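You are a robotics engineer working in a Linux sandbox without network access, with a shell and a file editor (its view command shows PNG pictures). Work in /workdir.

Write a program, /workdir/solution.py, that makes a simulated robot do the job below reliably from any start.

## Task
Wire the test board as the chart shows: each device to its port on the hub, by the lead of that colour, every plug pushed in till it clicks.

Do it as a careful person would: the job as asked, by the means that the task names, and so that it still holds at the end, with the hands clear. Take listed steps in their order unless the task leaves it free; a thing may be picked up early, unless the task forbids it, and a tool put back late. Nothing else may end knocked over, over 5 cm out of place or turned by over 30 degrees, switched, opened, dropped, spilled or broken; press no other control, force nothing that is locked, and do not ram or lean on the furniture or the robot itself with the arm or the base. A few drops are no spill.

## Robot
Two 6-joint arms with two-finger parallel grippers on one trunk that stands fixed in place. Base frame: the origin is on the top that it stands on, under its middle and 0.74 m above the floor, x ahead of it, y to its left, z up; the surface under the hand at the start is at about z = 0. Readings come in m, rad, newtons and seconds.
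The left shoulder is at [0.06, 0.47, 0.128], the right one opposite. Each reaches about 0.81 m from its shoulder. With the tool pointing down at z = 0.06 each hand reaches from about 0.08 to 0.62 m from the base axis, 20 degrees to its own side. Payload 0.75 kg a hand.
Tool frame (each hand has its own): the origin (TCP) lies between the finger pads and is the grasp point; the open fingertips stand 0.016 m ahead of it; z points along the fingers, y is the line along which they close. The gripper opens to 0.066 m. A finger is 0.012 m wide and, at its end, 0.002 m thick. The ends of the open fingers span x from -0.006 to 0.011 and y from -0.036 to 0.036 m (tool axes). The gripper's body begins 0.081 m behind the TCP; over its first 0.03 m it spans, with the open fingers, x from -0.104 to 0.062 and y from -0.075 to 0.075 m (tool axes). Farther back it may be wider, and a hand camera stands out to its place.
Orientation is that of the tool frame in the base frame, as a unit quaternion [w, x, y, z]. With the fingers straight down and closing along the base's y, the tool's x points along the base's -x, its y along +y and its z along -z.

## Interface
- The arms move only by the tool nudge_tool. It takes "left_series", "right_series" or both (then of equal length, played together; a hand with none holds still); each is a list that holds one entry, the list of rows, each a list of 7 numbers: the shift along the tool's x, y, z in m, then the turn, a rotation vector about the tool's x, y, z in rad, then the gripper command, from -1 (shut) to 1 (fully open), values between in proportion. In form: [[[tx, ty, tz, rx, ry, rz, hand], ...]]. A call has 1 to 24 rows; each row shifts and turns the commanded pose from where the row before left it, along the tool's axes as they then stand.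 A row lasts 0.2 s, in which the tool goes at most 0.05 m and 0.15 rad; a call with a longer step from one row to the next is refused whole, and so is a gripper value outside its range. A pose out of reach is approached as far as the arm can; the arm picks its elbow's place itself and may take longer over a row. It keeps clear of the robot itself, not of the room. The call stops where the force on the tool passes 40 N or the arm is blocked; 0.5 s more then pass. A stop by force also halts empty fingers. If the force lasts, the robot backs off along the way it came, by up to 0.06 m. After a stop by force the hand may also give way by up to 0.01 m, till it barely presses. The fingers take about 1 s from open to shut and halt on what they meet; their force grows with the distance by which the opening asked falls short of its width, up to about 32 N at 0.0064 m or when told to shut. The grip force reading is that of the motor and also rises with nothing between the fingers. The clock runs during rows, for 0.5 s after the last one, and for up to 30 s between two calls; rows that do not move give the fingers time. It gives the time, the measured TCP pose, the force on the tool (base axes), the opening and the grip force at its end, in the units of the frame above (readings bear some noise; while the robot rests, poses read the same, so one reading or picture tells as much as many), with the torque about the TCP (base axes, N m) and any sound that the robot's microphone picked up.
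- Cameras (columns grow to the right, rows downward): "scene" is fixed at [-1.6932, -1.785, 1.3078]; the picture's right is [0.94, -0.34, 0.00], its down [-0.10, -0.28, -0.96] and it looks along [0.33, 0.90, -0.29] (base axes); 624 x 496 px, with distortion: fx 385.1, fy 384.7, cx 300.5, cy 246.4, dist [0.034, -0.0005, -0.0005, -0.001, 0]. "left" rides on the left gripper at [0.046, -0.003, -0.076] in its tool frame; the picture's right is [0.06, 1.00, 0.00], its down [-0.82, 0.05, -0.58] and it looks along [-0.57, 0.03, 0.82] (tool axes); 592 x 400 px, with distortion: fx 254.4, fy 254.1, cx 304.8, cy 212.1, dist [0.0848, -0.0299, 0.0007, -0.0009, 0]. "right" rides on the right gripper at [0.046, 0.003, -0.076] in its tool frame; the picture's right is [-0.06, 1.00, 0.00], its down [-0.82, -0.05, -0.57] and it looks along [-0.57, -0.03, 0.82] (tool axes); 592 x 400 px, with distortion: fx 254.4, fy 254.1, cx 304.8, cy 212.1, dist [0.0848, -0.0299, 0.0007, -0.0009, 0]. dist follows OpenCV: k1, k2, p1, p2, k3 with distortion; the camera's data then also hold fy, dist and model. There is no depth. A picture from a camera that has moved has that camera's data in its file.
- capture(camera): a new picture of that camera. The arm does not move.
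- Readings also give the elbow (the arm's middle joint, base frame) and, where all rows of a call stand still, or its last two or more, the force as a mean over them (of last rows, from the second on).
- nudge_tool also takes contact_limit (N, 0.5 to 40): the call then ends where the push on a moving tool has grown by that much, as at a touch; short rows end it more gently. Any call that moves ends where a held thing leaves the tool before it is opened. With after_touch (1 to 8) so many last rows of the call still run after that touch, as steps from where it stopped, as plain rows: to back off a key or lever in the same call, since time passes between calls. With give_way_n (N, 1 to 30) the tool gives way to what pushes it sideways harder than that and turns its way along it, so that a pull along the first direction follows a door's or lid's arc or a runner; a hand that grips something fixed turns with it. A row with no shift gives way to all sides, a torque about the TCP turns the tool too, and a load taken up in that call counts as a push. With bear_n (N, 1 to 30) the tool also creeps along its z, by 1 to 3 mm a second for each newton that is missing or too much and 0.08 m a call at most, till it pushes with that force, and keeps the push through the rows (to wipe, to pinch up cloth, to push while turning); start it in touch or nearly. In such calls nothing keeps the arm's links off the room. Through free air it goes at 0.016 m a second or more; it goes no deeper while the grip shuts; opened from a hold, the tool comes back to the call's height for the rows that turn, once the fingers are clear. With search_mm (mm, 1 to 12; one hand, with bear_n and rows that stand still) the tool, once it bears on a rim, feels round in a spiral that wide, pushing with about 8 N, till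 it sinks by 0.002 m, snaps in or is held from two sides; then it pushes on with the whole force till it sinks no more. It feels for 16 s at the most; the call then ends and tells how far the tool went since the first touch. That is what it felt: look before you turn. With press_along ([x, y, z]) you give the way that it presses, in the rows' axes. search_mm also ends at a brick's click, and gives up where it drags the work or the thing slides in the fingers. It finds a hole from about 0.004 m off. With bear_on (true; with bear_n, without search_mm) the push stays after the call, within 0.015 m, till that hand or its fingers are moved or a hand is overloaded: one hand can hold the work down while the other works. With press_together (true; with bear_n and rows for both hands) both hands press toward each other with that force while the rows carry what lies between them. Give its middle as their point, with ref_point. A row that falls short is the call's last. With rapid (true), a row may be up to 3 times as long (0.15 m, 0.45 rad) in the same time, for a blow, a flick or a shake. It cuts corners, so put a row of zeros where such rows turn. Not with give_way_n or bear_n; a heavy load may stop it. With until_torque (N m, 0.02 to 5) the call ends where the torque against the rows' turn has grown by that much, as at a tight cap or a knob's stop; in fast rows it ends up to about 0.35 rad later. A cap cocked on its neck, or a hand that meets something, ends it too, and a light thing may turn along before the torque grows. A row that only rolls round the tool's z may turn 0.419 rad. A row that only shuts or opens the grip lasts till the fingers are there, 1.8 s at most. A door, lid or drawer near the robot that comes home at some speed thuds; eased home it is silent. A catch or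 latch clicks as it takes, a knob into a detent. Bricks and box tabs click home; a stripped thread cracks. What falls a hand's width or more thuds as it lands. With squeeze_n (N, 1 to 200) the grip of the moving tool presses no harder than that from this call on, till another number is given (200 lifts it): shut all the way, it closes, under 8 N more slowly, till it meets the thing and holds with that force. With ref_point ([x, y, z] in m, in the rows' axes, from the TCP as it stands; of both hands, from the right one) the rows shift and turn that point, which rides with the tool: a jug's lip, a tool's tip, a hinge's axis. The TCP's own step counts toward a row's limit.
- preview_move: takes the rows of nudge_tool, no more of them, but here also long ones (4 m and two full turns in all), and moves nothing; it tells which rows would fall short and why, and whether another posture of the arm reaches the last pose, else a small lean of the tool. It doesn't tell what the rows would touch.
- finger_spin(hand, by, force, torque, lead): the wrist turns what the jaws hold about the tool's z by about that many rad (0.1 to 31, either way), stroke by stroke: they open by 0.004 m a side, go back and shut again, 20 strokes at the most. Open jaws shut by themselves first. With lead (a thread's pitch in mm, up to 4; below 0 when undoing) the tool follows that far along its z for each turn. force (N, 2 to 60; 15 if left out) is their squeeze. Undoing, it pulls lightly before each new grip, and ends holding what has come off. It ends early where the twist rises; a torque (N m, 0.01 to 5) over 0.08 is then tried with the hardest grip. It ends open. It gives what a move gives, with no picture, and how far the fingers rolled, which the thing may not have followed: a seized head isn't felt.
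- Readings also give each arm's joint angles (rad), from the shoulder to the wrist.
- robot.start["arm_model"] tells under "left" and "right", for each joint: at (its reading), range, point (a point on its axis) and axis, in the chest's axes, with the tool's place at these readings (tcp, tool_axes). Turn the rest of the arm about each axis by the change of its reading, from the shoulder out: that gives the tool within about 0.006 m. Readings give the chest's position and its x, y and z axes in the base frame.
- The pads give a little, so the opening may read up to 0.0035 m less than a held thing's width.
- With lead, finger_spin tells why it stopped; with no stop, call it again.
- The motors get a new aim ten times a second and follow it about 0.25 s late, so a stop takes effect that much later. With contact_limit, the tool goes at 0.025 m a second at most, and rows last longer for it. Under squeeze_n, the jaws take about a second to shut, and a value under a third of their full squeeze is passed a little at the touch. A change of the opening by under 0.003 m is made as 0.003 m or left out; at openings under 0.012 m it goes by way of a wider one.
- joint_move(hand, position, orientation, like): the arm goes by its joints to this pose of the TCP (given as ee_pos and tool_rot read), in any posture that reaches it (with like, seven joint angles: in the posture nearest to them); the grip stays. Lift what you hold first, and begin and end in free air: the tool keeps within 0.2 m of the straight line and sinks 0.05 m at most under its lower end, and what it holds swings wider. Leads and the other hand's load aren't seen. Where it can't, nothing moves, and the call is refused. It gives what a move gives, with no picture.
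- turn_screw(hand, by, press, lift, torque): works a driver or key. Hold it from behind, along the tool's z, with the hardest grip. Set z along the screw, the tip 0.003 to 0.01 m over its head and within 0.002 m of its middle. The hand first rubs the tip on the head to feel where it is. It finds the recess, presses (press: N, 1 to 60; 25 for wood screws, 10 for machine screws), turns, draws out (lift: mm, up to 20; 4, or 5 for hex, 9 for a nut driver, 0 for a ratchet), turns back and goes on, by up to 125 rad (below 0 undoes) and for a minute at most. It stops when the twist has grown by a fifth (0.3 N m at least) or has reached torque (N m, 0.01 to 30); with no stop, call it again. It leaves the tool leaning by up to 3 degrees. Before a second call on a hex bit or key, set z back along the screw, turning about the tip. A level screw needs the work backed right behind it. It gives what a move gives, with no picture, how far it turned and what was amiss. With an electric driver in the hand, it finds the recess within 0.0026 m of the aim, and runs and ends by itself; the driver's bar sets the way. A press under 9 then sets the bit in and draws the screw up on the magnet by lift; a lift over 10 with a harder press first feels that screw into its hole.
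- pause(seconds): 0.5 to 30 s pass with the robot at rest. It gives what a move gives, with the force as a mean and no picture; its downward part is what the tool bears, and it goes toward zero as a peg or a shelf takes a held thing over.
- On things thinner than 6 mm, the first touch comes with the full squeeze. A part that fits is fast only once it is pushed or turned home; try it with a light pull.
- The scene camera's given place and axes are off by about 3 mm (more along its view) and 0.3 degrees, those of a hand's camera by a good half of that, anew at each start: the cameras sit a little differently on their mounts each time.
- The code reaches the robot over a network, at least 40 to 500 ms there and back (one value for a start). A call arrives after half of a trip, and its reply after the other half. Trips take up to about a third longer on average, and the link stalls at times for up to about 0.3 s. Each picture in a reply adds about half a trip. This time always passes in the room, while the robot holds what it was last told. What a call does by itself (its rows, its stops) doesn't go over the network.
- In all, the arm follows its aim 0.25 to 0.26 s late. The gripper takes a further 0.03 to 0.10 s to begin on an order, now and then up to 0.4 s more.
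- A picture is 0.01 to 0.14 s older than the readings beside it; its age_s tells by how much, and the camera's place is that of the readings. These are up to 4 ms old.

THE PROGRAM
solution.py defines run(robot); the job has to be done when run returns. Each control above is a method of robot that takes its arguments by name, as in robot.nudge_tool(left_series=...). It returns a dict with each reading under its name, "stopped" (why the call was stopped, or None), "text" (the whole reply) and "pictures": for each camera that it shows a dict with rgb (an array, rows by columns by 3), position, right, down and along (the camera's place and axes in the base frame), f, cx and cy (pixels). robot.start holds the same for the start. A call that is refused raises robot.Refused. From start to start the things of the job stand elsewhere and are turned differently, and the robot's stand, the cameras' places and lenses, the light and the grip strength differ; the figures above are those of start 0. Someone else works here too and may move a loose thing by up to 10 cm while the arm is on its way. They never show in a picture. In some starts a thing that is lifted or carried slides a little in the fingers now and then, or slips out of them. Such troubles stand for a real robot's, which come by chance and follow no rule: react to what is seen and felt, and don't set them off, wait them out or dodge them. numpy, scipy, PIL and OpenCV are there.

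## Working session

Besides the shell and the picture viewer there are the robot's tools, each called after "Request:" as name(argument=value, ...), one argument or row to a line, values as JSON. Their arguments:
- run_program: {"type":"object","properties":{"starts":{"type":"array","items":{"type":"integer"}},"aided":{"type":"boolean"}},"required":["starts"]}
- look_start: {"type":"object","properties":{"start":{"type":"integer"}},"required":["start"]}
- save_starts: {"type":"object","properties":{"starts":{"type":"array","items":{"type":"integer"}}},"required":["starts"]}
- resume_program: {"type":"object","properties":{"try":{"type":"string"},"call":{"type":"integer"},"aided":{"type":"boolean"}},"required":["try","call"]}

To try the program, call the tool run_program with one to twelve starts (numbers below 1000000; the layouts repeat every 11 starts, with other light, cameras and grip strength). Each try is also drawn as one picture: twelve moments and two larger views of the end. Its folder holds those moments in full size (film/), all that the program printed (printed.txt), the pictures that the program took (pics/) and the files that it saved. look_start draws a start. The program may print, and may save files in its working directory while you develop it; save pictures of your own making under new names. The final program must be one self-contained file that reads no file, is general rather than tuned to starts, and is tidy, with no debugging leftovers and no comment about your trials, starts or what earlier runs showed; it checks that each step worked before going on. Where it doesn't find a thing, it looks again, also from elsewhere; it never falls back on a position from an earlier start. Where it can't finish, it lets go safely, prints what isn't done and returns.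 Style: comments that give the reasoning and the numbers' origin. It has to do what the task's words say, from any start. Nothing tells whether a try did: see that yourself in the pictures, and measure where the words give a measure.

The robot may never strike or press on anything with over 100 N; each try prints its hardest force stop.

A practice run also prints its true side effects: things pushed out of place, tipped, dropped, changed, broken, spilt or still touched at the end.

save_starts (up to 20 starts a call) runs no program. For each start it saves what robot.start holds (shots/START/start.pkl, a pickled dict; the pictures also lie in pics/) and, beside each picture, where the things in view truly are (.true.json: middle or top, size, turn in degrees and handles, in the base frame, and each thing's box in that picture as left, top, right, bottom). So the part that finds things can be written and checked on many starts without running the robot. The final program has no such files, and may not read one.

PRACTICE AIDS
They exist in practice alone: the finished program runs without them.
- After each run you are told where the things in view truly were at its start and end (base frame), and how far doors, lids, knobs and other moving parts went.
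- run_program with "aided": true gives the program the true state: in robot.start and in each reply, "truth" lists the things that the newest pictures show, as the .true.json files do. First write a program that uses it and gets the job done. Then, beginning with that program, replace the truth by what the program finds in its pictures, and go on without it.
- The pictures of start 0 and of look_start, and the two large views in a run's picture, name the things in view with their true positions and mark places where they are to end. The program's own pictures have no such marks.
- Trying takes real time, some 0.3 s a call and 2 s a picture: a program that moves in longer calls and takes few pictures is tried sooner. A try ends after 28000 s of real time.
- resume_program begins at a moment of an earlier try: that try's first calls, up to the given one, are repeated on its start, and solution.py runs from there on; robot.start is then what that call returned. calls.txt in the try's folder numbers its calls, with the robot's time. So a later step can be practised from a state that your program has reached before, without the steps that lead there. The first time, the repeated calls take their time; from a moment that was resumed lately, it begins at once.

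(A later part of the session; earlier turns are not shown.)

```bash
cd /workdir && sed -n 1,345p core.py
```

```text
import copy
import itertools

import numpy as np
import cv2
from scipy.spatial.transform import Rotation
from scipy.ndimage import gaussian_filter1d
from scipy.optimize import linear_sum_assignment

import pickle, time  # DBG
np.set_printoptions(precision=1, suppress=True, linewidth=190)  # DBG
LOG = []  # DBG
def show(v): return np.r_[v[:3] / MM, v[3:6] / DEG].round(1)  # DBG
def where(T): return show(difference(T, np.eye(4)))  # DBG
def note(*a): print(len([e for e in LOG if e["kind"] == "look"]), *a)  # DBG
MM = 0.001
DEG = np.pi / 180

SOCKET_Z = 40 * MM
# name: (y, shape, grey level of the face around it relative to the socket's rim)
SOCKETS = {
    "battery": (330 * MM, "round", 0.45), "drive": (252 * MM, "block", 0.6), "arm": (182 * MM, "block", 0.45),
    "POWER": (119 * MM, "round", 0.12), "1": (85 * MM, "block", 0.12), "2": (51 * MM, "block", 0.12),
    "3": (17 * MM, "block", 0.12), "4": (-17 * MM, "block", 0.12), "5": (-51 * MM, "block", 0.12),
    "USB": (-85 * MM, "flat", 0.12), "LAMP": (-119 * MM, "round", 0.12),
    "sensor": (-182 * MM, "block", 0.45), "camera": (-252 * MM, "flat", 1.3), "lamp": (-324 * MM, "round", 0.9),
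}
MOUTH = {"block": (13.0 * MM, 8.9 * MM), "flat": (13.0 * MM, 5.4 * MM), "round": (6.1 * MM, 6.1 * MM)}
RIM = 0.9 * MM
PLANK_EDGE = np.array([4.5, 0.5]) * MM
# y from, y to, colour
BOXES = [(0.296, 0.364, (25, 65, 125)), (0.224, 0.280, (90, 88, 85)), (0.154, 0.210, (150, 25, 15)),
         (-0.140, 0.140, (35, 32, 27)), (-0.210, -0.154, (20, 100, 90)), (-0.280, -0.224, (180, 168, 150)),
         (-0.354, -0.294, (185, 140, 10))]
FINGER_OUTLINE = np.array([(9, 0, 16), (-2, 0, 16), (-10, 0, -50), (-10, 0, -66), (10, 80, -66), (21, 80, -40), (21, 21, -40)]) * MM
PLANK_RGB = (100, 75, 35)
TABLE_RGB = np.array([75.0, 100.0, 62.0])


def pose(position=(0, 0, 0), rotation=None):
    T = np.eye(4)
    T[:3, 3] = position
    if rotation is not None:
        T[:3, :3] = rotation
    return T


def rotvec(v):
    return cv2.Rodrigues(np.asarray(v, float))[0]


def step_pose(v):
    return pose(v[:3], rotvec(v[3:6]))


def inverse(T):
    return pose(-T[:3, :3].T @ T[:3, 3], T[:3, :3].T)


def apply(T, points):
    return np.asarray(points, float) @ T[:3, :3].T + T[:3, 3]


def difference(A, B):
    """Shift and turn that lead from pose B to pose A, in the axes that both are given in."""
    return np.r_[A[:3, 3] - B[:3, 3], Rotation.from_matrix(A[:3, :3] @ B[:3, :3].T).as_rotvec()]


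def nearest_rotation(M):
    u, _, vt = np.linalg.svd(np.asarray(M, float))
    return u @ vt


def hand_down(position, lean=0.0, yaw=0.0):
    return pose(position, rotvec([0, 0, yaw]) @ rotvec([0, -lean, 0]) @ np.diag([-1.0, 1.0, -1.0]))


def jacobian(f, x, eps=1e-5):
    f0 = f(x)
    return f0, np.array([(f(x + eps * e) - f0) / eps for e in np.eye(len(x))]).T


class Picture:
    def __init__(self, data):
        self.rgb = np.asarray(data["rgb"]).astype(np.float32)
        self.grey = self.rgb.mean(axis=2)
        self.focal = np.array([data["f"], data.get("fy", data["f"])], float)
        self.centre = np.array([data["cx"], data["cy"]], float)
        self.dist = np.array(data.get("dist", np.zeros(5)), float)
        self.reading = pose(data["position"], nearest_rotation(np.array([data["right"], data["down"], data["along"]]).T))
        self.pose = self.reading
        self.clear = np.ones(self.grey.shape, np.float32)
        self.masks = {}

    def project(self, points, camera=None):
        camera = self.pose if camera is None else camera
        return self.pixels((np.asarray(points, float) - camera[:3, 3]) @ camera[:3, :3])

    def pixels(self, c):
        depth = np.maximum(c[..., 2], 1e-4)
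        x, y = c[..., 0] / depth, c[..., 1] / depth
        r2 = np.minimum(x * x + y * y, 2.5)
        k1, k2, p1, p2, k3 = self.dist.tolist()
        k = 1 + r2 * (k1 + r2 * (k2 + r2 * k3))
        xy = np.clip(x * y, -2, 2)
        u = x * k + 2 * p1 * xy + p2 * (r2 + 2 * np.minimum(x * x, r2))
        v = y * k + 2 * p2 * xy + p1 * (r2 + 2 * np.minimum(y * y, r2))
        return np.clip(np.stack([u, v], -1) * self.focal + self.centre, -5000, 5000)

    @staticmethod
    def sample(image, pixels):
        uv = pixels.astype(np.float32)
        return cv2.remap(image, uv[..., 0], uv[..., 1], cv2.INTER_LINEAR)

    def mask_fingers(self, mount, gap):
        for side in (-1, 1):
            corners = (FINGER_OUTLINE + [0, gap / 2, 0]) * [1, side, 1]
            outline = np.concatenate([np.linspace(a, b, 8) for a, b in zip(corners, np.roll(corners, -1, axis=0))])
            cv2.fillPoly(self.clear, [np.round(self.project(outline, mount)).astype(np.int32)], 0.0)
        self.clear[:2] = 0

    def cover(self, image, corners):
        seen_from = apply(inverse(self.pose), corners)
        if seen_from[:, 2].min() > 0.02:
            cv2.fillConvexPoly(image, cv2.convexHull(np.round(self.pixels(seen_from)).astype(np.int32)), 0.0)
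        return image

    def without(self, plugs):
        rest = copy.copy(self)
        rest.clear = self.clear.copy()
        for plug in plugs:
            self.cover(rest.clear, apply(plug, box_corners(-26 * MM, 15 * MM, 17 * MM, 16 * MM)))
        return rest

    def without_leads(self, own):
        """This picture with the leads of the other colours counted as hiding what lies under them."""
        rest, small = copy.copy(self), np.ones((3, 3), np.uint8)
        for colour in set(COLOURS) - set(SHADES.get(own, [own])):
            mask = cv2.morphologyEx((self.mask(colour) * self.clear).astype(np.uint8), cv2.MORPH_OPEN, small)
            _, labels, stats, _ = cv2.connectedComponentsWithStats(mask)
            long = np.hypot(stats[:, cv2.CC_STAT_WIDTH], stats[:, cv2.CC_STAT_HEIGHT]) > 60
            rest.clear = rest.clear * (1 - cv2.dilate(mask * long[labels], small))
        return rest

    def mask(self, colour):
        if not self.masks:
            self.masks.update(colour_masks(self))
        return self.masks[colour]


def face_grid(y, z):
    return np.stack(np.broadcast_arrays(0.0, y[None, :], z[:, None]), -1)


def peak_offset(before, at, after):
    curve = before - 2 * at + after
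    return 0.5 * (before - after) / curve if curve < 0 else 0.0


def evolve(score, trials, jitter, random):
    """Searches for the row with the highest score by breeding from the best ones. Gives that row and its score."""
    for k in range(14):
        scores = score(trials)
        best = trials[np.argsort(-scores)[:max(20, int(400 * 0.75 ** k))]]
        a, b, c = (best[random.integers(len(best), size=2500)] for _ in range(3))
        trials = np.r_[best, a + random.normal(0, jitter, a.shape) * 0.82 ** k + (b - c) * random.choice([0, 0.5], (2500, 1))]
    return trials[0], scores.max()


def likeness(off):
    """How well colours agree, from the difference of their logarithms. Brightness counts less than hue."""
    light = off.mean(-1)
    return np.exp(-(((off - light[..., None]) ** 2).sum(-1) / 0.3 ** 2 + light ** 2 / 0.6 ** 2) / 2) - 0.3


def guess_board(picture):
    points, colours = [], []
    for y0, y1, rgb in BOXES:
        for y in np.linspace(y0 + 0.007, y1 - 0.007, int((y1 - y0) / 0.03) + 2):
            points += [(0, y, 0.022), (0, y, 0.046), (0.006, y, 0.065), (0.004, y, 0.006), (-0.01, y, 0)]
            colours += [rgb, rgb, rgb, PLANK_RGB, TABLE_RGB]
    points, wanted = np.array(points, np.float32), np.log(np.array(colours, np.float32) + 15)
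    image = np.log(balanced(picture) + 15)
    eye, axes = picture.reading[:3, 3], picture.reading[:3, :3]

    def poses(v):
        boards = Rotation.from_rotvec(v[:, 2:3] * [0, 0, 1]).as_matrix()
        turns = boards.transpose(0, 2, 1) @ Rotation.from_rotvec(v[:, 3:6]).as_matrix() @ axes
        return np.einsum("nji,nj->ni", boards, eye - v[:, [0, 1, 6]]), turns

    def score(v):
        places, turns = poses(v)
        uv = picture.pixels((points - places[:, None].astype(np.float32)) @ turns.astype(np.float32))
        fit = (likeness(picture.sample(image, uv) - wanted) * picture.sample(picture.clear, uv)).sum(1)
        return fit - 0.5 * ((v[:, 3:] / errors) ** 2).sum(1)

    errors = np.r_[[3 * DEG] * 3, 6 * MM]
    random = np.random.default_rng(0)
    v = np.c_[random.uniform([0.15, -0.25, -20 * DEG], [0.7, 0.25, 20 * DEG], (30000, 3)),
              random.normal(0, errors, (30000, 4))]
    v, _ = evolve(score, v, np.r_[10 * MM, 10 * MM, 1.5 * DEG, errors / 3], random)
    places, turns = poses(v[None])
    return pose([v[0], v[1], 0], rotvec([0, 0, v[2]])), pose(places[0], turns[0])


def balanced(picture):
    r, g, b = np.moveaxis(picture.rgb, -1, 0)
    table = (g > 1.1 * r) & (g > 1.25 * b) & (g < 2.2 * r) & (g > 30) & (picture.clear > 0)
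    if table.sum() < 500:
        return picture.rgb
    return (picture.rgb * TABLE_RGB / np.median(picture.rgb[table], axis=0)).astype(np.float32)


def socket_pattern(shape, level, cell, blur):
    half = np.array(MOUTH[shape]) / 2
    ny, nz = np.ceil((half + RIM + 2 * MM) / cell).astype(int)
    y, z = np.abs(np.arange(-ny, ny + 1) * cell)[None], np.abs(np.arange(-nz, nz + 1) * cell)[:, None]
    outside = np.hypot(y, z) - half[0] if shape == "round" else np.maximum(y - half[0], z - half[1])
    ramp = lambda d: np.clip(d / cell + 0.5, 0, 1)
    pattern = 0.06 + 0.94 * ramp(outside) + (level - 1) * ramp(outside - RIM)
    return cv2.GaussianBlur(pattern.astype(np.float32), (0, 0), blur[0] / cell, sigmaY=blur[1] / cell)


def find_sockets(picture, reach, skip=()):
    found = []
    cell = 0.3 * MM
    for name, (y, shape, level) in SOCKETS.items():
        centre = np.array([0, y, SOCKET_Z])
        uv = picture.project([centre, centre + [0, MM, 0], centre + [0, 0, MM]])
        scale = np.linalg.norm(uv[1:] - uv[0], axis=1) / MM
        if name in skip or scale.min() < 0.4 / MM or picture.sample(picture.clear, uv[None, :1])[0, 0] < 1:
            continue
        pattern = socket_pattern(shape, level, cell, 0.8 / scale)
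        n = (reach / cell * np.array([np.clip(scale[0] / scale[1], 1, 3), 1])).astype(int) + 1
        nz, ny = np.array(pattern.shape) // 2 + n
        pixels = picture.project(face_grid(y + np.arange(-ny, ny + 1) * cell, SOCKET_Z + np.arange(-nz, nz + 1) * cell))
        patch = picture.sample(picture.grey, pixels)
        sharp = lambda a: a - 0.8 * cv2.GaussianBlur(a, (0, 0), 2 * MM / cell, borderType=cv2.BORDER_REPLICATE)
        match = cv2.matchTemplate(sharp(patch), sharp(pattern), cv2.TM_CCOEFF_NORMED)
        i, j = np.unravel_index(np.argmax(match), match.shape)
        if not (0 < i < 2 * n[0] and 0 < j < 2 * n[1]) or match[i, j] < 0.65:
            continue
        dz = (i - n[0] + peak_offset(*match[i - 1:i + 2, j])) * cell
        dy = (j - n[1] + peak_offset(*match[i, j - 1:j + 2])) * cell
        found.append((name, centre, picture.project(centre + [0, dy, dz]), match[i, j]))
    return found


def find_plank_edge(picture, reach):
    found = []
    cell = 0.25 * MM
    offsets = np.arange(-reach - 3 * MM, reach + 3 * MM, cell)
    for y in np.arange(-0.36, 0.361, 0.024):
        point = np.array([PLANK_EDGE[0], y, PLANK_EDGE[1]])
        across = np.cross(point - picture.pose[:3, 3], [0, 1, 0])
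        across /= np.linalg.norm(across)
        pixels = picture.project(point + face_grid(np.linspace(-8 * MM, 8 * MM, 12), np.zeros(1)) + offsets[:, None, None] * across)
        if picture.sample(picture.clear, pixels).min() < 1:
            continue
        rgb = np.median(picture.sample(picture.rgb, pixels), axis=1)
        scale = np.linalg.norm(pixels[-1, 0] - pixels[0, 0]) / len(offsets)
        slope = gaussian_filter1d(rgb[:, 0] - rgb[:, 1], 1.0 / scale, order=1)
        k = int(np.argmax(slope))
        n = int(3 * MM / cell)
        if not n <= k < len(slope) - n:
            continue
        table, wood = rgb[k - n], rgb[k + n]
        if not (table[1] > 1.05 * table[0] and 1.05 * wood[1] < wood[0] < 1.6 * wood[1] and wood[1] > 1.2 * wood[2]):
            continue
        seen = point + across * (offsets[k] + cell * peak_offset(*slope[k - 1:k + 2]))
        a, b = picture.project([seen, seen + [0, MM, 0]])
        along = (b - a) / np.linalg.norm(b - a)
        found.append((point, a, np.array([-along[1], along[0]])))
    return found


BODY = np.array([28, 15, 14]) * MM
ROUNDING = 1.8 * MM
BOOT_LENGTH, BOOT_RADIUS = 10 * MM, 4.5 * MM
HUES = {"red": (-20, 15), "orange": (15, 38), "yellow": (38, 64), "blue": (195, 245), "purple": (250, 320)}
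COLOURS = [*HUES, "white"]
SHADES = {"red": ["red", "orange"], "orange": ["red", "orange", "yellow"], "yellow": ["orange", "yellow"]}


def colour_masks(picture):
    rgb = cv2.GaussianBlur(picture.rgb, (0, 0), 0.6)
    hue, saturation, value = np.moveaxis(cv2.cvtColor(rgb, cv2.COLOR_RGB2HSV), -1, 0)
    table = (hue > 70) & (hue < 140) & (saturation > 0.14) & (value > 40) & (picture.clear > 0)
    green = picture.table = np.median(rgb[table], axis=0) if table.sum() > 500 else np.array([111.0, 136.0, 97.0])
    redder = rgb[..., 0] / (rgb[..., 1] + 1) > 1.13 * green[0] / green[1]
    glare = value > 245
    hue = hue - glare * np.interp(saturation, [0.4, 0.6], [10, 0])
    masks = {"white": redder & (saturation < np.where(glare, 0.26, 0.33)) & (value > 0.6 * green[1]) & (rgb[..., 0] < 1.22 * rgb[..., 1])}
    for colour, (low, high) in HUES.items():
        strong = saturation > np.where(glare, 0.26, 0.3 if low > 180 else 0.45)
        masks[colour] = ((hue - low) % 360 < high - low) & strong & (value > 0.2 * green[1])
    return {colour: mask.astype(np.float32) for colour, mask in masks.items()}


def body_outline(eye):
    """Points on the plug's outline as seen from `eye`, and the outward direction at each (plug frame)."""
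    core = BODY / 2 - ROUNDING
    points, normals, corners = [], [], {}
    for axis, sj, sk in itertools.product(range(3), (-1, 1), (-1, 1)):
        j, k = (axis + 1) % 3, (axis + 2) % 3
        middle, normal = np.zeros(3), np.zeros(3)
        middle[j], middle[k] = sj * core[j], sk * core[k]
        view = eye - middle
        normal[j], normal[k] = view[k], -view[j]
        normal *= np.sign(normal[j] * sj + normal[k] * sk) / np.linalg.norm(normal)
        if min(normal[j] * sj, normal[k] * sk) >= 0:
            edge = middle + np.outer(np.linspace(-1, 1, (14, 12, 7)[axis]), np.eye(3)[axis] * core)
            points += list(edge)
            normals += [normal] * len(edge)
            for end in (edge[0], edge[-1]):
                corners.setdefault(tuple(end), []).append(normal)
    for corner, sides in corners.items():
        for share in (0.33, 0.67):
            points.append(corner)
            normals.append(share * sides[0] + (1 - share) * sides[-1])
    normals = np.array(normals) / np.linalg.norm(normals, axis=1, keepdims=True)
    points = np.array(points) + ROUNDING * normals
    rays = (points - eye) / np.linalg.norm(points - eye, axis=1, keepdims=True)
    keep = np.ones(len(points), bool)
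    for back in np.linspace(2 * MM, 2 * BOOT_LENGTH, 12):
        radius = np.interp(back, [0, BOOT_LENGTH], [BOOT_RADIUS, 3 * MM]) + 0.6 * MM
        keep &= np.linalg.norm(np.cross(rays, [-BODY[0] / 2 - back, 0, 0] - eye), axis=1) > radius
    return points[keep], normals[keep]


def outline_edges(picture, colour, plug, camera, reach, darker):
    points, normals = body_outline(apply(inverse(plug), camera[:3, 3]))
    if colour == "white" and reach > 3:
        points, normals = points[normals[:, 0] < 0.1], normals[normals[:, 0] < 0.1]
    uv = picture.project(apply(plug, points), camera)
    out = picture.project(apply(plug, points + MM * normals), camera) - uv
    out /= np.linalg.norm(out, axis=1, keepdims=True)
    offsets = np.arange(-reach - 3, reach + 3.01, 0.25)
    lines = uv[:, None] + offsets[None, :, None] * out[:, None]
    inside = picture.sample(picture.mask(colour), lines)
    clear = picture.sample(picture.clear, lines)
    rgb = np.mean([picture.sample(picture.rgb, lines + s * out[:, None, ::-1] * [1, -1]) for s in (-1, 0, 1)], axis=0)
    window = np.lib.stride_tricks.sliding_window_view
    own, light = window(inside, 6, axis=1).mean(-1), window(rgb.max(-1), 6, axis=1).mean(-1)
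    darker = np.where((colour == "white") & (normals[:, :1] > 0.1), 0.88, darker)
```

```bash
cd /workdir && sed -n 346,680p core.py
```

```text
    leaves = (own[:, 1:-18] > 0.7) & ((own[:, 18:-1] < 0.5) | (light[:, 18:-1] < darker * light[:, 1:-18]))
    seen = window(clear, 25, axis=1).min(-1) > 0.99
    strength = np.linalg.norm(gaussian_filter1d(rgb, 3, axis=1, order=1), axis=2)
    peak = (strength[:, 12:-12] >= strength[:, 11:-13]) & (strength[:, 12:-12] > strength[:, 13:-11])
    worth = strength[:, 12:-12] * (peak & seen & leaves) / (1 + (offsets[12:-12] / reach) ** 2)
    found = []
    for i, k in enumerate(np.argmax(worth, axis=1)):
        if worth[i, k] > 0:
            offset = offsets[k + 12] + 0.25 * peak_offset(*strength[i, k + 11:k + 14])
            found.append((points[i], uv[i] + out[i] * offset, out[i]))
    return found, max(clear[:, np.abs(offsets) <= 3].min(1).sum(), len(found), 0.7 * len(points))


def fit_plug(picture, colour, expected, spread, camera, reaches=(6, 3, 2), darker=0.45):
    v = np.zeros(6)
    information = np.diag(1 / np.asarray(spread) ** 2)
    share = 0.0
    for reach in reaches:
        found, total = outline_edges(picture, colour, expected @ step_pose(v), camera, reach, darker)
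        if len(found) < 8:
            return expected @ step_pose(v), 0.0
        points, seen, normals = (np.array(column) for column in zip(*found))
        misses = lambda w: ((picture.project(apply(expected @ step_pose(w), points), camera) - seen) * normals).sum(1) / 0.6
        for tolerance in (2 * reach, reach, 1.5):
            r, J = jacobian(misses, v)
            weight = 1 / (1 + (r / tolerance) ** 2)
            v = v - np.linalg.solve(information + J.T @ (J * weight[:, None]), J.T @ (weight * r) + information @ v)
        share = np.sum(np.abs(misses(v)) < 2) / total
    return expected @ step_pose(v), share


LYING = np.r_[2 * MM, 3 * MM, 0.5 * MM, 1 * DEG, 1 * DEG, 8 * DEG]
PROPPED = np.r_[5 * MM, 5 * MM, 3 * MM, 15 * DEG, 10 * DEG, 15 * DEG]
HALF_TURN = pose(rotation=np.diag([-1.0, -1.0, 1.0]))


def box_corners(x0, x1, width, height):
    return np.array([(x, y * width / 2, z * height / 2) for x in (x0, x1) for y in (-1, 1) for z in (-1, 1)])


PLUG_PARTS = [box_corners(-14 * MM, 14 * MM, 14 * MM, 13 * MM), box_corners(-24 * MM, -14 * MM, 6.5 * MM, 6.5 * MM),
              box_corners(-34 * MM, -24 * MM, 3.5 * MM, 3.5 * MM)]
FLAT_NOSE = box_corners(14 * MM, 21 * MM, 11 * MM, 4 * MM)


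def heading(plug):
    return np.arctan2(plug[1, 0], plug[0, 0])


def boot_evidence(picture, mask, plug):
    pixels = picture.project(apply(plug, [[(x * MM, 0, MM) for x in range(-26, -17)]]))
    return np.mean((picture.sample(mask, pixels) - 0.5) * picture.sample(picture.clear, pixels))


def rough_pose(plan, known, middle, eye, shapes):
    """The lying pose near `middle` whose shadow on the plan (1 mm a cell, centred there) covers the colour best."""
    trials, half = [], len(plan) // 2 - 8
    for parts, yaw in itertools.product(shapes, np.arange(0, 360, 10) * DEG):
        drawn = np.zeros((2 * half + 1, 2 * half + 1), np.float32)
        for part in parts:
            p = apply(pose(middle, rotvec([0, 0, yaw])), part)
            p = eye + (p - eye) * ((middle[2] - eye[2]) / (p[:, 2:] - eye[2]))
            corners = (((p - middle)[:, 1::-1] / MM + half) * 4).astype(np.int32)
            cv2.fillConvexPoly(drawn, cv2.convexHull(corners), 1.0, shift=2)
        both, own = (cv2.matchTemplate(image, drawn, cv2.TM_CCORR) for image in (plan * known, known))
        _, best, _, (j, i) = cv2.minMaxLoc(both / (own + (plan * known).sum() - both + 1))
        trials.append((best, pose(middle + np.array([i - 8, j - 8, 0]) * MM, rotvec([0, 0, yaw]))))
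    return max(trials, key=lambda trial: trial[0])[1]


def find_plugs(whole, colour):
    mask, picture, white = whole.mask(colour), whole.without_leads(colour), colour == "white"
    eye, level = picture.pose[:3, 3], BODY[2] / 2
    xs = np.arange(eye[0] - 0.3, min(eye[0] + 0.4, -5 * MM), MM)
    ys = np.arange(eye[1] - 0.35, eye[1] + 0.35, MM)
    if len(xs) < 20:
        return []
    pixels = picture.project(np.stack(np.broadcast_arrays(xs[:, None], ys[None], level), -1))
    plan, known = picture.sample(mask * whole.clear, pixels), picture.sample(picture.clear, pixels)
    disc = lambda size: cv2.getStructuringElement(cv2.MORPH_ELLIPSE, (size, size))
    solid = cv2.morphologyEx((plan > 0.5).astype(np.uint8), cv2.MORPH_OPEN, disc(7))
    solid = cv2.morphologyEx(cv2.morphologyEx(solid, cv2.MORPH_CLOSE, disc(9)), cv2.MORPH_OPEN, disc(9))
    _, _, stats, middles = cv2.connectedComponentsWithStats(solid)
    plugs = []
    for area, (j, i) in zip(stats[1:, cv2.CC_STAT_AREA], np.round(middles[1:]).astype(int)):
        if not 150 < area < 2500:
            continue
        windows = (np.pad(a, 44)[i:i + 89, j:j + 89] for a in (plan, known))
        rough = rough_pose(*windows, np.array([xs[i], ys[j], level]), eye, [PLUG_PARTS] + [PLUG_PARTS + [FLAT_NOSE]] * white)
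        plug, share = fit_plug(picture, colour, rough, LYING, picture.pose)
        if share < 0.8:
            propped, better = fit_plug(picture, colour, rough @ pose([0, 0, 2 * MM]), PROPPED, picture.pose)
            if better > share + 0.15 and apply(propped, PLUG_PARTS[0])[:, 2].min() > -1.5 * MM:
                plug, share = propped, better
        lead = boot_evidence(picture, mask, plug) - boot_evidence(picture, mask, plug @ HALF_TURN)
        top = picture.project(apply(plug, columns(range(-12, 13, 4), (-6, 0, 6), [7])))
        bright = np.median(picture.sample(picture.rgb, top).max(-1)) > (0.9 if white else 0.6) * whole.table[1]
        if share > 0.65 and abs(lead) > 0.15 and picture.sample(whole.clear, top).mean() > 0.8 and bright:
            plugs.append((plug if lead > 0 else plug @ HALF_TURN, share))
    return plugs


DEVICES = ["battery", "drive", "arm", "sensor", "camera", "lamp"]
PORTS = ["POWER", "1", "2", "3", "4", "5", "USB", "LAMP"]
DEVICE_INKS = [(0.3, 0.42, 0.7), (0.52, 0.51, 0.53), (0.8, 0.28, 0.26), (0.28, 0.6, 0.6), (1, 1, 1), (1, 0.82, 0.28)]
DEVICE_U, PORT_U = (2.5 - np.arange(6)) * 67.4, (3.5 - np.arange(8)) * 49.0
LINE_HUES = {"red": 3, "orange": 25, "yellow": 50, "blue": 220, "purple": 272}


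def read_chart(picture):
    """The wiring as {colour: (device, port)}, or None if this picture doesn't show it beyond doubt."""
    marks = [(u + du, v, ink) for u, ink in zip(DEVICE_U, DEVICE_INKS) for du in (-25, 0, 25) for v in (-12, 12)]
    marks += [(u + du, v, (1, 1, 1)) for u in DEVICE_U for du, v in ((-20, -22), (20, -22), (-34, 0), (34, 0), (0, 22))]
    for u in np.r_[PORT_U - 20, PORT_U + 20]:
        marks += [(u, -116, (1, 1, 1)), (u, -126, (0.28, 0.27, 0.28))]
    places, inks = np.array([m[:2] for m in marks], float), np.log(np.array([m[2] for m in marks], np.float32) + 0.1)
    usual, spread = np.array([0.255, 0, 0.199, 0, 27 * DEG]), np.array([0.02, 0.1, 0.01, 4 * DEG, 3 * DEG])

    def pixels(v, places):
        x, y, z, yaw, lean = v.T[:, :, None].astype(np.float32)
        left, up = places.T.astype(np.float32) * MM
        back = up * np.sin(lean)
        points = [x + back * np.cos(yaw) - left * np.sin(yaw), y + back * np.sin(yaw) + left * np.cos(yaw), z + up * np.cos(lean)]
        return picture.project(np.stack(points, -1))

    grid = lambda us, vs: np.array(list(itertools.product(us, vs)), float)
    middle = picture.sample(picture.rgb, pixels(usual[None], grid(range(-80, 81, 4), range(-110, -20, 4))))[0]
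    rgb = picture.rgb / np.median(middle[middle.sum(1) >= np.median(middle.sum(1))], axis=0)
    image = np.log(rgb + 0.1)

    def score(v):
        uv = pixels(v, places)
        fit = (likeness(picture.sample(image, uv) - inks) * picture.sample(picture.clear, uv)).sum(1)
        return fit - 0.5 * (((v - usual) / spread) ** 2).sum(1)

    random = np.random.default_rng(0)
    chart, best = evolve(score, random.normal(usual, spread, (20000, 5)), spread / 5, random)
    note("chart", np.r_[chart[:3] / MM, chart[3:] / DEG], round(best / len(marks), 2))  # DBG
    if best < 0.3 * len(marks):
        return None
    ends = []
    for names, us, vs in ((DEVICES, DEVICE_U, (-51, -53, -55)), (PORTS, PORT_U, (-106, -110, -114))):
        misfits = []
        for u in us:
            uv = pixels(chart[None], grid(u + np.arange(-16, 17), vs)).reshape(-1, len(vs), 2)
            if picture.sample(picture.clear, uv).min() < 1:
                return None
            across = picture.sample(rgb, uv).mean(1)
            across /= np.maximum(across[:3].mean(0), across[-3:].mean(0))
            hues, saturations, _ = cv2.cvtColor(across[None, 8:-8], cv2.COLOR_RGB2HSV)[0].T
            hue, saturation = hues[np.argmax(saturations)], saturations.max()
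            coloured, outlined = np.clip(saturation / 0.25 - 0.5, 0, 1), np.clip((1 - across[6:-6].mean(1).min()) / 0.08, 0, 1)
            misfits.append([min(abs((hue - h + 180) % 360 - 180) / 40, 1) + 1 - coloured for h in LINE_HUES.values()] + [coloured + 1 - outlined])
        colours, chosen = linear_sum_assignment(np.transpose(misfits))
        note("   ", [names[k] for k in chosen], np.transpose(misfits)[colours, chosen] * 10, np.array(misfits)[:, -1] * 10)  # DBG
        if np.transpose(misfits)[colours, chosen].max() > 0.6:
            return None
        ends.append([names[k] for k in chosen])
    wiring = dict(zip([*LINE_HUES, "white"], zip(*ends)))
    return wiring if all(SOCKETS[device][1] == SOCKETS[port][1] for device, port in wiring.values()) else None


def seat(socket, out=0.0):
    return pose([-BODY[0] / 2 - out, SOCKETS[socket][0], SOCKET_Z])


def stands_out(picture, colour, socket):
    """How far a plug stands out of its socket: None if the picture can't tell, infinite if no plug is there."""
    mask, spread = picture.mask(colour), np.r_[3 * MM, MM, 0.5 * MM, DEG, DEG, 3 * DEG]
    fits = [fit_plug(picture, colour, seat(socket, out * MM), spread, picture.pose, darker=0.6) for out in (0, 4, 8)]
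    plug, share = max(fits, key=lambda fit: fit[1])
    top = picture.project(apply(seat(socket), columns(np.arange(-12, 3, 2), np.arange(-4, 5, 2), [7])))
    note("   stands", socket, [(round((seat(socket)[0, 3] - p[0, 3]) / MM, 1), round(s, 2)) for p, s in fits], round(picture.sample(mask, top).mean(), 2))  # DBG
    if share > 0.6:
        return seat(socket)[0, 3] - plug[0, 3]
    return np.inf if picture.sample(picture.clear, top).min() > 0.99 and picture.sample(mask, top).mean() < 0.3 else None


class Clutter:
    """Tells where leads run near a plug. A point in space can hold one only if every picture shows a lead there."""

    def __init__(self, colour, plug, pictures):
        self.views = []
        for picture in pictures:
            masks = {c: cv2.morphologyEx(picture.mask(c), cv2.MORPH_OPEN, np.ones((3, 3), np.uint8)) for c in COLOURS}
            for own in SHADES.get(colour, [colour]):
                picture.cover(masks[own], apply(plug, box_corners(-16 * MM, 16 * MM, 20 * MM, 17 * MM)))
                picture.cover(masks[own], apply(plug, box_corners(-70 * MM, 0, 13 * MM, 15 * MM)))
            picture.cover(masks["white"], apply(plug, box_corners(13 * MM, 28 * MM, 15 * MM, 10 * MM)))
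            self.views.append((picture, np.max(list(masks.values()), axis=0)))

    def share(self, columns):
        """The share of these columns of points that a lead passes through."""
        taken, seen = np.ones(columns.shape[:2], np.float32), np.zeros(columns.shape[:2], bool)
        for picture, leads in self.views:
            eye, pixels = picture.pose[:3, 3], picture.project(columns)
            behind = eye[0] + (columns[..., 0] - eye[0]) * eye[2] / np.maximum(eye[2] - columns[..., 2], MM)
            known = (picture.sample(picture.clear, pixels) > 0.99) & (behind < 2 * MM)
            taken, seen = np.where(known, np.minimum(taken, picture.sample(leads, pixels)), taken), seen | known
        return float((taken * seen > 0.5).any(axis=1).mean())


def columns(xs, ys, zs):
    return np.stack(np.meshgrid(xs, ys, zs, indexing="ij"), -1).reshape(-1, len(zs), 3) * MM


class Kinematics:
    JOINTS = [0, 1, 3, 4, 5, 6]

    def __init__(self, model, chest):
        self.home = np.array(model["at"], float)[self.JOINTS]
        self.range = np.array(model["range"], float)[self.JOINTS]
        self.points = apply(chest, np.array(model["point"], float)[self.JOINTS])
        axes = np.array(model["axis"], float)[self.JOINTS] @ chest[:3, :3].T
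        self.axes = axes / np.linalg.norm(axes, axis=1, keepdims=True)
        self.tool = chest @ pose(model["tcp"], nearest_rotation(np.array(model["tool_axes"]).T))

    def forward(self, q, with_jacobian=False):
        T, axes, points = np.eye(4), [], []
        for axis, point, angle in zip(self.axes, self.points, q - self.home):
            axes.append(T[:3, :3] @ axis)
            points.append(apply(T, point))
            R = rotvec(axis * angle)
            T = T @ pose(point - R @ point, R)
        T = T @ self.tool
        if not with_jacobian:
            return T
        return T, np.vstack([np.cross(axes, T[:3, 3] - np.array(points)).T, np.array(axes).T])

    def solve(self, target, q):
        q = np.array(q, float)
        for _ in range(60):
            T, J = self.forward(q, True)
            error = difference(target, T)
            if np.abs(error).max() < 1e-7:
                break
            change = np.linalg.solve(J.T @ J + 1e-6 * np.eye(6), J.T @ error)
            q += change * min(1.0, 0.3 / np.abs(change).max())
        return q


class Calibration:
    LOCAL = np.r_[[0.35 * MM] * 3, [0.1 * DEG] * 3]
    SURPRISE = np.r_[np.zeros(6), [1 * DEG] * 6, np.zeros(12)]

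    def __init__(self, kinematics, mount):
        self.kinematics, self.mount = kinematics, mount
        self.reset(np.eye(4))

    def reset(self, board):
        self.state = np.zeros(24)
        self.state[:6] = difference(inverse(board), np.eye(4))
        spread = np.r_[20 * MM, 20 * MM, 2 * MM, 0.2 * DEG, 0.2 * DEG, 4 * DEG,
                       np.array([1, 1, 1.5, 3.5, 3.5, 3.5]) * DEG, [1.5 * MM] * 3, [0.25 * DEG] * 3, self.LOCAL]
        self.covariance = np.diag(spread ** 2)
        self.q = None

    def tool(self, q, state=None):
        s = self.state if state is None else state
        return step_pose(s[:6]) @ self.kinematics.forward(q + s[6:12]) @ step_pose(s[18:])

    def camera_on_tool(self, state=None):
        return self.mount @ step_pose((self.state if state is None else state)[12:18])

    def camera(self, q, state=None):
        return self.tool(q, state) @ self.camera_on_tool(state)

    def joints_for(self, target, q):
        s = self.state
        return self.kinematics.solve(inverse(step_pose(s[:6])) @ target @ inverse(step_pose(s[18:])), q + s[6:12]) - s[6:12]

    def moved_to(self, q):
        if self.q is not None:
            keep = 0.9 * np.exp(-np.linalg.norm(q - self.q) / 0.4)
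            fade = np.r_[np.ones(18), [keep] * 6]
            self.state = self.state * fade
            self.covariance = self.covariance * np.outer(fade, fade)
            self.covariance[18:, 18:] += np.diag(self.LOCAL ** 2) * (1 - keep ** 2)
        self.q = q

    def update(self, picture, q, skip=(), guess=None):
        self.moved_to(q)
        guesses = [None] if guess is None else [pose([0, y * MM, 0]) @ guess for y in (0, -20, 20)]
        fits = [self.fit(picture, q, skip, guess, self.covariance) for guess in guesses]
        state, covariance, sockets, edges = max(fits, key=lambda fit: sum(fit[2].values()))
        if not sockets and edges < 3:
            wider = self.fit(picture, q, skip, guess, self.covariance + np.diag(self.SURPRISE ** 2))
            note("   wider", wider[2:])  # DBG
            if len(wider[2]) + wider[3] / 4 >= 2 or max(wider[2].values(), default=0) > 0.85:
                state, covariance, sockets, edges = wider
        self.state, self.covariance = state, covariance
        picture.pose = self.camera(q)
        self.edges = edges  # DBG
        return list(sockets)

    def fit(self, picture, q, skip, guess, covariance):
        prior, information = self.state, np.linalg.inv(covariance)
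        state, used, edges = prior, {}, 0
        for _ in range(0 if guess is None else 3):
            r, J = jacobian(lambda s: difference(self.camera(q, s), guess) / MM, state)
            state = state - np.linalg.solve(information + J.T @ J, J.T @ r + information @ (state - prior))
        for _ in range(4):
            picture.pose = self.camera(q, state)
            ahead = np.array([0, np.clip(picture.pose[1, 3], -0.33, 0.33), SOCKET_Z])
            on_camera = apply(inverse(picture.pose), ahead)
            _, J = jacobian(lambda s: apply(self.camera(q, s), on_camera), state)
            reach = np.clip(4 * np.sqrt(np.trace(J @ covariance @ J.T)), 3 * MM, 15 * MM)
            sockets, edge = find_sockets(picture, reach, skip), find_plank_edge(picture, reach)
            if len(sockets) + len(edge) == 0:
                break
            points = np.array([s[1] for s in sockets for _ in (0, 1)] + [e[0] for e in edge])
            seen = np.array([s[2] for s in sockets for _ in (0, 1)] + [e[1] for e in edge])
            normals = np.array([n for _ in sockets for n in ((1, 0), (0, 1))] + [e[2] for e in edge], float)
            noise = np.r_[[0.2 + 2 * max(0, 0.9 - s[3]) for s in sockets for _ in (0, 1)], [0.7] * len(edge)]
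            misses = lambda s: ((picture.project(points, self.camera(q, s)) - seen) * normals).sum(1) / noise
            for tolerance in (30, 10, 5, 3, 2, 2):
                r, J = jacobian(misses, state)
                size = np.abs(r)
                size[:2 * len(sockets)] = np.repeat(np.hypot(*r[:2 * len(sockets)].reshape(-1, 2).T), 2)
                weight = 1 / (1 + (size / tolerance) ** 2) ** 2
                covariance = np.linalg.inv(information + J.T @ (J * weight[:, None]))
                state = state - covariance @ (J.T @ (weight * r) + information @ (state - prior))
            used = {s[0]: s[3] for s, w in zip(sockets, weight[::2]) if w > 0.15}
            edges = int(np.sum(weight[2 * len(sockets):] > 0.15))
            if reach < 5 * MM:
                break
        return state, covariance, used, edges


def read_pose(reply, hand):
    w, x, y, z = reply[hand + "_tool_rot"]
    return pose(reply[hand + "_ee_pos"], Rotation.from_quat([x, y, z, w]).as_matrix())
```

```bash
cd /workdir && sed -n 270,292p job.py; cat nt.sh; ./nt.sh 021_start4 0 400 'again|settled|held|back|push |eased|pushed|stands|HEARD' 170 | head -220
```

```text
        for lean in np.array([5, -10, 18, -25, 30, -38]) * DEG:
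            eye = np.array([x - height * np.tan(lean + 11 * DEG), y, height])
            hand = hand_down([0, 0, 0], lean)
            targets.append(pose(eye - apply(hand, arm.mount[:3, 3])) @ hand)
        targets.sort(key=lambda target: -min(arm.bend(target), EASY_BEND))
        target = next((target for target in targets if target[0, 3] < 0.03 and arm.reaches(target)), None)
        if target is None:
            return None
        self.use(arm).set_opening(0.066)
        arm.travel(target)
        picture = self.look(arm, tag=tag)
        self.note_plugs(picture, self.wiring)
        return picture

    def survey(self, arm, colours):
        for x, y in ((-0.07, 0.1), (-0.07, 0.33), (-0.19, 0.33), (-0.19, 0.1), (-0.31, 0.1), (-0.31, 0.3), (-0.12, 0.48)):
            if any(len(self.loose[colour]) < len(self.open_sockets(colour)) for colour in colours):
                self.view(arm, x, y * arm.side, 0.25)

    def room(self, plug):
        return min(arm.from_shoulder(plug[:3, 3]) for arm in self.arms)

    def arm_for(self, plug, arms):
#!/bin/bash
# nt.sh RUN FROM TO [regex of lines to drop]
awk -v a=$2 -v b=$3 '$1>=a && $1<=b' runs/$1/notes.txt | grep -v -E "${4:-push|settled|eased|HEARD|chart|^[0-9]+ +\[|stands}" | sed 's/  */ /g; s/\[ /[/g; s/np.float64//g' | cut -c1-${5:-150}
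1 board left 5 [508.5 -59.6 0. 0. 0. -2.3]
2 board left 10 [532.1 -53.2 0. 0. 0. 0.7]
3 look calibrate ['arm', 'POWER', '1', '2'] [1.9 -0. 1.1 -0.4 0.1 -0.2]
4 look calibrate ['drive', 'arm'] [1.6 0.2 1. -0.1 -0.1 0.1]
5 board right 6 [494.1 -36.4 0. 0. 0. 1.2]
6 board right 10 [532.2 -59.1 0. 0. 0. 2.1]
7 look calibrate ['5', 'USB', 'LAMP', 'sensor'] [-2.8 1.6 0.9 -0.7 0. 0. ]
8 look calibrate ['sensor', 'camera'] [0.2 -1.4 -0.3 -0.3 0. -0. ]
9 chart [255.1 94.7 198. 0.4 24.7] 0.58
9 ['battery', 'lamp', 'drive', 'arm', 'sensor', 'camera'] [0.5 0.7 0.3 0.5 0.5 0. ] [10. 10. 10. 10. 0. 10.]
9 ['POWER', 'LAMP', '2', '1', '4', 'USB'] [0.6 0.2 0. 0.2 0.4 0. ] [10. 10. 10. 9.6 10. 9.9 0. 10. ]
9 {'red': ('battery', 'POWER'), 'orange': ('lamp', 'LAMP'), 'yellow': ('drive', '2'), 'blue': ('arm', '1'), 'purple': ('sensor', '4'), 'white': ('camera', 'USB')}
10 seen orange [-115.4 -296.8 6.3 -0.2 -2.7] 0.98
10 seen purple [-48.8 44.6 6.7 0.6 2.7] 0.97 [-47.4 -17.5 6.8 1.2 1.7] 0.99
11 look view ['USB', 'lamp'] [1.9 0.7 0.7 -0. 0.1 0. ]
11 seen orange [-118.2 -359.1 6.1 -1.1 -2.9] 1.00 [-115.3 -297.2 6.2 0.9 -2.7] 0.96
12 seen orange [-118.6 -359.1 6.7 -0.4 -4.3] 1.00 [-115.5 -297.1 6.7 0.9 -2. ] 0.97
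12 seen white [-166.6 -199.9 6.5 0.1 -32.7] 1.00 [-133.1 -147.6 6.7 -0.3 -33.7] 0.96
13 seen red [-49.3 310.3 6.7 0.3 -8.4] 1.00 [-38.6 371.7 6.5 -0.3 -9.1] 1.00
13 seen yellow [-140.9 224.9 7. -0.3 -4.7] 0.99
13 seen purple [-47.6 -17.7 6.9 0.2 -0.5] 0.92 [-48.7 44.1 6.7 -0.6 -0.3] 0.75
14 seen red [-49.3 309.8 6.6 0.4 -10.2] 1.00 [-38.5 371.2 6.6 1.1 -8.7] 1.00
15 seen red [-49.3 309.7 6.8 -0. -9.6] 1.00 [-38.5 371.2 6.8 1. -7.9] 1.00
15 seen yellow [-145.8 163.2 6.8 -0.1 -5.6] 1.00 [-140.5 225. 7. -0.3 -5. ] 0.84
16 seen yellow [-145.7 163.1 6.9 0.1 -4.3] 0.99 [-140.6 224.9 7. 0.1 -4.5] 0.82
16 seen blue [-149.2 1.7 6.9 -0.2 -2.5] 0.97 [-148.5 64. 6.8 0.6 -2.8] 1.00
16 seen purple [-47.9 44.1 6.2 1.1 1.3] 0.94
16 seen white [-133. -147.9 6.9 0.3 -32.8] 0.98
17 seen yellow [-145.8 163.2 6.7 -0.2 -4.5] 0.97 [-140.8 225.2 6.6 -0.3 -4.4] 0.98
17 seen blue [-149.2 1.7 6.6 -0.7 -2.5] 0.99 [-148.4 63.9 6.5 -0.2 -1.8] 1.00
17 seen purple [-48.8 44.2 6.8 -0.4 0.5] 1.00
17 seen white [-133.1 -147.6 7. -0.1 -32.7] 1.00
17 ===== blue arm [-148.4 63.9 6.5 -0.2 -0.4 -1.8] 07:09:58
17 plan left [4. 2. 0. 21. 0.] clutter 0.05 plain 0.19 bend 1.07
18 plan left [4. 2. 0. 21. 0.] clutter 0.05 plain 0.19 bend 1.08
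18 grip 0.0139 [3.1 -0.4 16.5 -0.5 -176.6 0. ]
19 look front ['arm'] [0.3 -0.4 0.2 -0. 0. -0. ]
20 seen red [-48.8 310.9 6.7 -0.1 -5.7] 1.00
20 seen orange [-115. -298. 6.9 0.2 -4.2] 0.98
20 seen yellow [-145.3 163.6 6.9 -0.1 -3.8] 1.00 [-140.2 225.7 6.7 -0.1 -3.6] 0.92
20 seen blue [-136.3 10.4 6.6 0.1 -66.7] 0.98
20 seen purple [-48. 44.8 6.7 1. 2.8] 0.97 [-47. -17.7 6.9 -0.6 -0.1] 1.00
20 seen white [-166.2 -200.4 6.9 0.2 -32.8] 0.96 [-132.8 -148.2 6.9 -0.1 -33.3] 1.00
20 ===== blue 1 [-136.3 10.4 6.6 0.1 0.2 -66.7] 07:11:16
20 plan rescue left [4. -3. 0. 24. 12.] clutter 0.0 plain 0.25 bend -1.0
21 plan left [20. -1. 0. 28. 0.] clutter 0.0 plain 0.0 bend 0.85
21 grip 0.0139 [0.2 -2. 13.4 0.3 -159.8 1. ]
22 look front ['1'] [-0.1 -0.1 -0.2 -0. -0. -0. ]
23 seen white [-166.5 -200. 6.3 0.8 -31.9] 1.00 [-133.2 -147.8 6.4 0.6 -32.4] 1.00
23 ===== white camera [-166.5 -200. 6.3 0.8 -0.7 -31.9] 07:13:35
23 plan right [12. -1. 0. 28. 0.] clutter 0.0 plain 0.0 bend 1.77
24 plan right [12. -1. 0. 28. 0.] clutter 0.0 plain 0.0 bend 1.77
24 grip 0.0139 [1.1 0.4 13.5 0.2 -168.1 2.2]
25 look front ['camera'] [0.2 -0.3 0.4 -0.1 0. -0. ]
26 seen orange [-118.4 -359.7 6.3 0.1 -4.2] 1.00 [-115.5 -297.2 6.7 0.1 -4. ] 0.92
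26 seen white [-112.4 -141.5 6.6 -0.7 49.7] 1.00
27 seen orange [-118.3 -359.4 6.2 -0. -3.1] 1.00 [-115.5 -296.8 6.6 0.1 -3.9] 0.89
27 seen white [-112.2 -141.4 6.4 -0.6 49.7] 1.00
27 ===== white USB [-112.2 -141.4 6.4 -0.6 -0.9 49.7] 07:14:48
27 plan right [12. -1. 0. 28. 0.] clutter 0.0 plain 0.0 bend 1.3
28 plan right [12. -1. 0. 28. 0.] clutter 0.0 plain 0.0 bend 1.3
28 grip 0.0139 [1. 0.7 13.6 0. -168.2 -0.7]
29 look front ['USB'] [-0.1 -0.3 -0.1 0. 0. -0. ]
30 seen orange [-118.4 -359.1 6.3 -0.5 -4. ] 1.00 [-115.3 -297.2 6.4 -0.1 -2.9] 1.00
30 ===== orange LAMP [-115.3 -297.2 6.4 -0.1 -0.4 -2.9] 07:16:34
30 plan right [12. -1. 0. 28. 0.] clutter 0.0 plain 0.0 bend 1.43
31 plan right [12. -1. 0. 28. 0.] clutter 0.0 plain 0.0 bend 1.43
31 grip 0.0139 [-0.3 0.5 13.6 0.3 -168.3 -0.5]
32 look front ['LAMP'] [0. -0.1 0.2 -0. 0. 0. ]
33 seen orange [-112.6 -328.1 6.6 0.7 -71.4] 1.00
34 seen orange [-112.5 -328.1 6.6 1. -71.3] 1.00
34 ===== orange lamp [-112.5 -328.1 6.6 1. -1.1 -71.3] 07:17:41
34 plan right [12. -1. 0. 28. 0.] clutter 0.0 plain 0.0 bend 1.87
35 wider ({}, 2)
35 plan right [12. -1. 0. 28. 0.] clutter 0.0 plain 0.0 bend 1.87
35 grip 0.0139 [1.6 -0.4 14.4 0.1 -167.9 1.8]
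36 look front ['lamp'] [0. -0. 0.1 -0. 0. 0. ]
37 seen purple [-47.2 -17.6 6.4 -0. 1.3] 0.97 [-48.9 44.5 6.7 1.3 1.8] 0.97
37 ===== purple sensor [-47.2 -17.6 6.4 -0. -0.2 1.3] 07:19:21
37 plan right [12. -1. 0. 28. 0.] clutter 0.0 plain 0.0 bend 1.62
38 plan right [12. -1. 0. 28. 0.] clutter 0.0 plain 0.0 bend 1.62
38 grip 0.0139 [1.5 0.1 13.4 0.2 -167.6 0.5]
39 look front ['sensor'] [-0.1 -0.1 -0.1 -0. 0. 0. ]
40 seen purple [-59.1 13.4 6.4 -1.2 52.3] 0.91
41 seen purple [-59.3 13.3 6.3 -0.9 51.2] 0.97
41 ===== purple 4 [-59.3 13.3 6.3 -0.9 0.2 51.2] 07:20:29
41 plan right [12. -1. 0. 28. 0.] clutter 0.0 plain 0.0 bend 0.96
42 plan right [12. -1. 0. 28. 0.] clutter 0.0 plain 0.0 bend 0.96
42 grip 0.0139 [1.2 -0.6 14.9 0.6 -167.1 -1.3]
43 look front ['4'] [-0.1 0.1 -0.5 0. 0. 0. ]
44 seen yellow [-140.7 225.1 6.6 0.2 -4.7] 0.99 [-145.8 163.5 6.9 0.4 -5.7] 0.98
44 ===== yellow drive [-140.7 225.1 6.6 0.2 -0.4 -4.7] 07:21:39
44 plan left [12. -1. 0. 28. 0.] clutter 0.0 plain 0.0 bend 1.49
45 plan left [12. -1. 0. 28. 0.] clutter 0.0 plain 0.0 bend 1.49
45 grip 0.0139 [-1.3 -0.4 12.7 -0.5 -168.8 0.3]
46 look front ['drive'] [0.1 -0.1 0. -0. -0. 0. ]
47 seen yellow [-143.5 161.5 7. -0.1 -5. ] 0.97
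47 ===== yellow 2 [-143.5 161.5 7. -0.1 0. -5. ] 07:22:36
47 plan rescue left [12. -32. 0. 28. 0.] clutter 0.01 plain 0.12 bend -1.0
48 plan left [28. 2. 0. 21. 0.] clutter 0.04 plain 0.1 bend 0.76
48 FAILED ('yellow',) the fingers did not get down beside the plug
48 off [-0.5 2.4 -10.2 0.8 1. -0.2] [-5.9 7.3 -1.8] at [-153.6 164.5 148.4]
49 seen yellow [-131.6 142.8 6.6 0.5 -63. ] 0.99
49 off [1.1 3.4 -10.8 0.8 1.1 0. ] [-4.8 8.6 -2.3] at [-141.7 145.9 148.4]
50 seen yellow [-131.4 143. 6.6 0.5 -63.3] 0.99
50 ===== yellow 2 [-131.4 143. 6.6 0.5 -0.8 -63.3] 07:23:03
50 plan rescue left [12. 0. 180. 28. 0.] clutter 0.0 plain 0.08 bend -1.0
50 off [-1.6 2. -17.2 1.4 1.7 -0.1] [9.2 -11.9 0.4] at [-124.7 129.6 86.5]
51 wider ({}, 0)
51 plan left [28. 2. 0. 28. 0.] clutter 0.06 plain 0.0 bend 0.76
51 STOPPED None [-121. 139.9 69.1]
51 FAILED ('yellow',) the arm can't get there
52 seen yellow [-131.3 142.9 6.7 0.5 -63.2] 0.99
52 ===== yellow 2 [-131.3 142.9 6.7 0.5 -0.6 -63.2] 07:23:26
52 plan rescue left [12. 0. 180. 28. 0.] clutter 0.0 plain 0.07 bend -1.0
53 wider ({}, 1)
53 plan left [36. -5. 0. 28. 0.] clutter 0.03 plain 0.0 bend 0.93
53 STOPPED None [-124.8 135.3 88.1]
53 FAILED ('yellow',) the arm can't get there
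54 seen yellow [-131.4 142.8 6.5 0.5 -63.2] 0.99
54 ===== yellow 2 [-131.4 142.8 6.5 0.5 -0.8 -63.2] 07:23:50
54 plan rescue left [12. 0. 180. 28. 0.] clutter 0.0 plain 0.07 bend -1.0
55 wider ({}, 1)
55 plan rescue left [12. 0. 180. 28. 0.] clutter 0.0 plain 0.0 bend -1.0
55 grip 0.0139 [1.3 0.1 11.8 -178.2 -0. 19.2]
55 FAILED ('yellow',) no place to lay the plug down
56 seen red [-49.3 310.4 6.7 0.1 -8.8] 1.00 [-38.5 371.7 6.5 -0.3 -8.5] 1.00
56 seen yellow [-131.4 142.9 6.6 0.3 -63.4] 1.00
57 seen yellow [-131.5 142.7 6.6 0.5 -62.9] 0.99
57 ===== yellow 2 [-131.5 142.7 6.6 0.5 -0.8 -62.9] 07:24:38
57 plan rescue left [12. 0. 180. 28. 0.] clutter 0.0 plain 0.08 bend -1.0
58 wider ({}, 0)
58 plan rescue left [12. 0. 180. 28. 0.] clutter 0.0 plain 0.0 bend -1.0
58 grip 0.0139 [1.5 -0.5 11.9 -178. 0.2 19.1]
58 FAILED ('yellow',) no place to lay the plug down
59 seen red [-49.4 309.8 6.6 0.1 -9.8] 1.00 [-38.7 371.1 6.6 0.6 -9.4] 1.00
59 ===== red POWER [-49.4 309.8 6.6 0.1 -0.3 -9.8] 07:25:21
59 plan left [20. -1. 0. 28. 0.] clutter 0.0 plain 0.0 bend 1.08
60 plan left [20. -1. 0. 28. 0.] clutter 0.0 plain 0.0 bend 1.08
60 grip 0.0139 [-0.2 -2.1 13.4 0.1 -160.1 0.1]
61 look front ['POWER'] [0.1 0.1 0.1 0. -0. 0. ]
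62 seen red [-47.1 343.4 6.8 -0.6 52. ] 0.92
63 seen red [-47.2 343.5 7. -1.1 51.2] 0.99
63 ===== red battery [-47.2 343.5 7. -1.1 0.7 51.2] 07:26:50
63 plan left [12. -1. 0. 28. 0.] clutter 0.0 plain 0.0 bend 1.69
64 wider ({}, 2)
64 plan left [12. -1. 0. 28. 0.] clutter 0.0 plain 0.0 bend 1.69
64 grip 0.0139 [1. 0.3 13.8 -0.1 -166.6 -0.8]
65 look front ['battery'] [0. 0. 0. -0. -0. 0.]
71 wider ({}, 1)
71 INSPECTED {} open {'2'} unsure set()
72 seen yellow [-132.5 142.5 6.8 0.3 -61.7] 0.99
73 seen yellow [-132.6 142.6 6.5 0.5 -61.6] 0.99
73 ===== yellow 2 [-132.6 142.6 6.5 0.5 -0.8 -61.6] 07:28:36
73 plan rescue left [12. 0. 180. 28. 0.] clutter 0.0 plain 0.18 bend -1.0
74 wider ({}, 0)
74 plan rescue left [12. 0. 180. 28. 0.] clutter 0.0 plain 0.01 bend -1.0
74 grip 0.0139 [1.6 0.5 11. -178.5 0.3 19.3]
74 FAILED ('yellow',) no place to lay the plug down
75 seen yellow [-132.6 143. 6.9 0.3 -61. ] 0.99
76 seen yellow [-132.7 143.2 6.7 0.3 -61.2] 0.99
76 ===== yellow 2 [-132.7 143.2 6.7 0.3 -0.6 -61.2] 07:29:20
76 plan rescue left [12. 0. 180. 28. 0.] clutter 0.0 plain 0.18 bend -1.0
77 wider ({}, 0)
77 plan rescue left [12. 0. 180. 28. 0.] clutter 0.0 plain 0.05 bend -1.0
77 grip 0.0139 [2.2 -0.1 13.4 -178.4 -0.1 19.1]
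77 FAILED ('yellow',) no place to lay the plug down
78 seen yellow [-133.2 143.5 6.7 0.2 -61.9] 0.98
79 seen yellow [-133.4 143.7 6.6 0.6 -61.6] 0.99
79 ===== yellow 2 [-133.4 143.7 6.6 0.6 -0.7 -61.6] 07:30:00
79 plan rescue left [12. 0. 180. 28. 0.] clutter 0.0 plain 0.19 bend -1.0
80 wider ({}, 0)
80 plan rescue left [12. 0. 180. 28. 0.] clutter 0.0 plain 0.04 bend -1.0
80 grip 0.0139 [2.5 0.4 11.6 -178. 0.1 19.1]
80 FAILED ('yellow',) no place to lay the plug down
```

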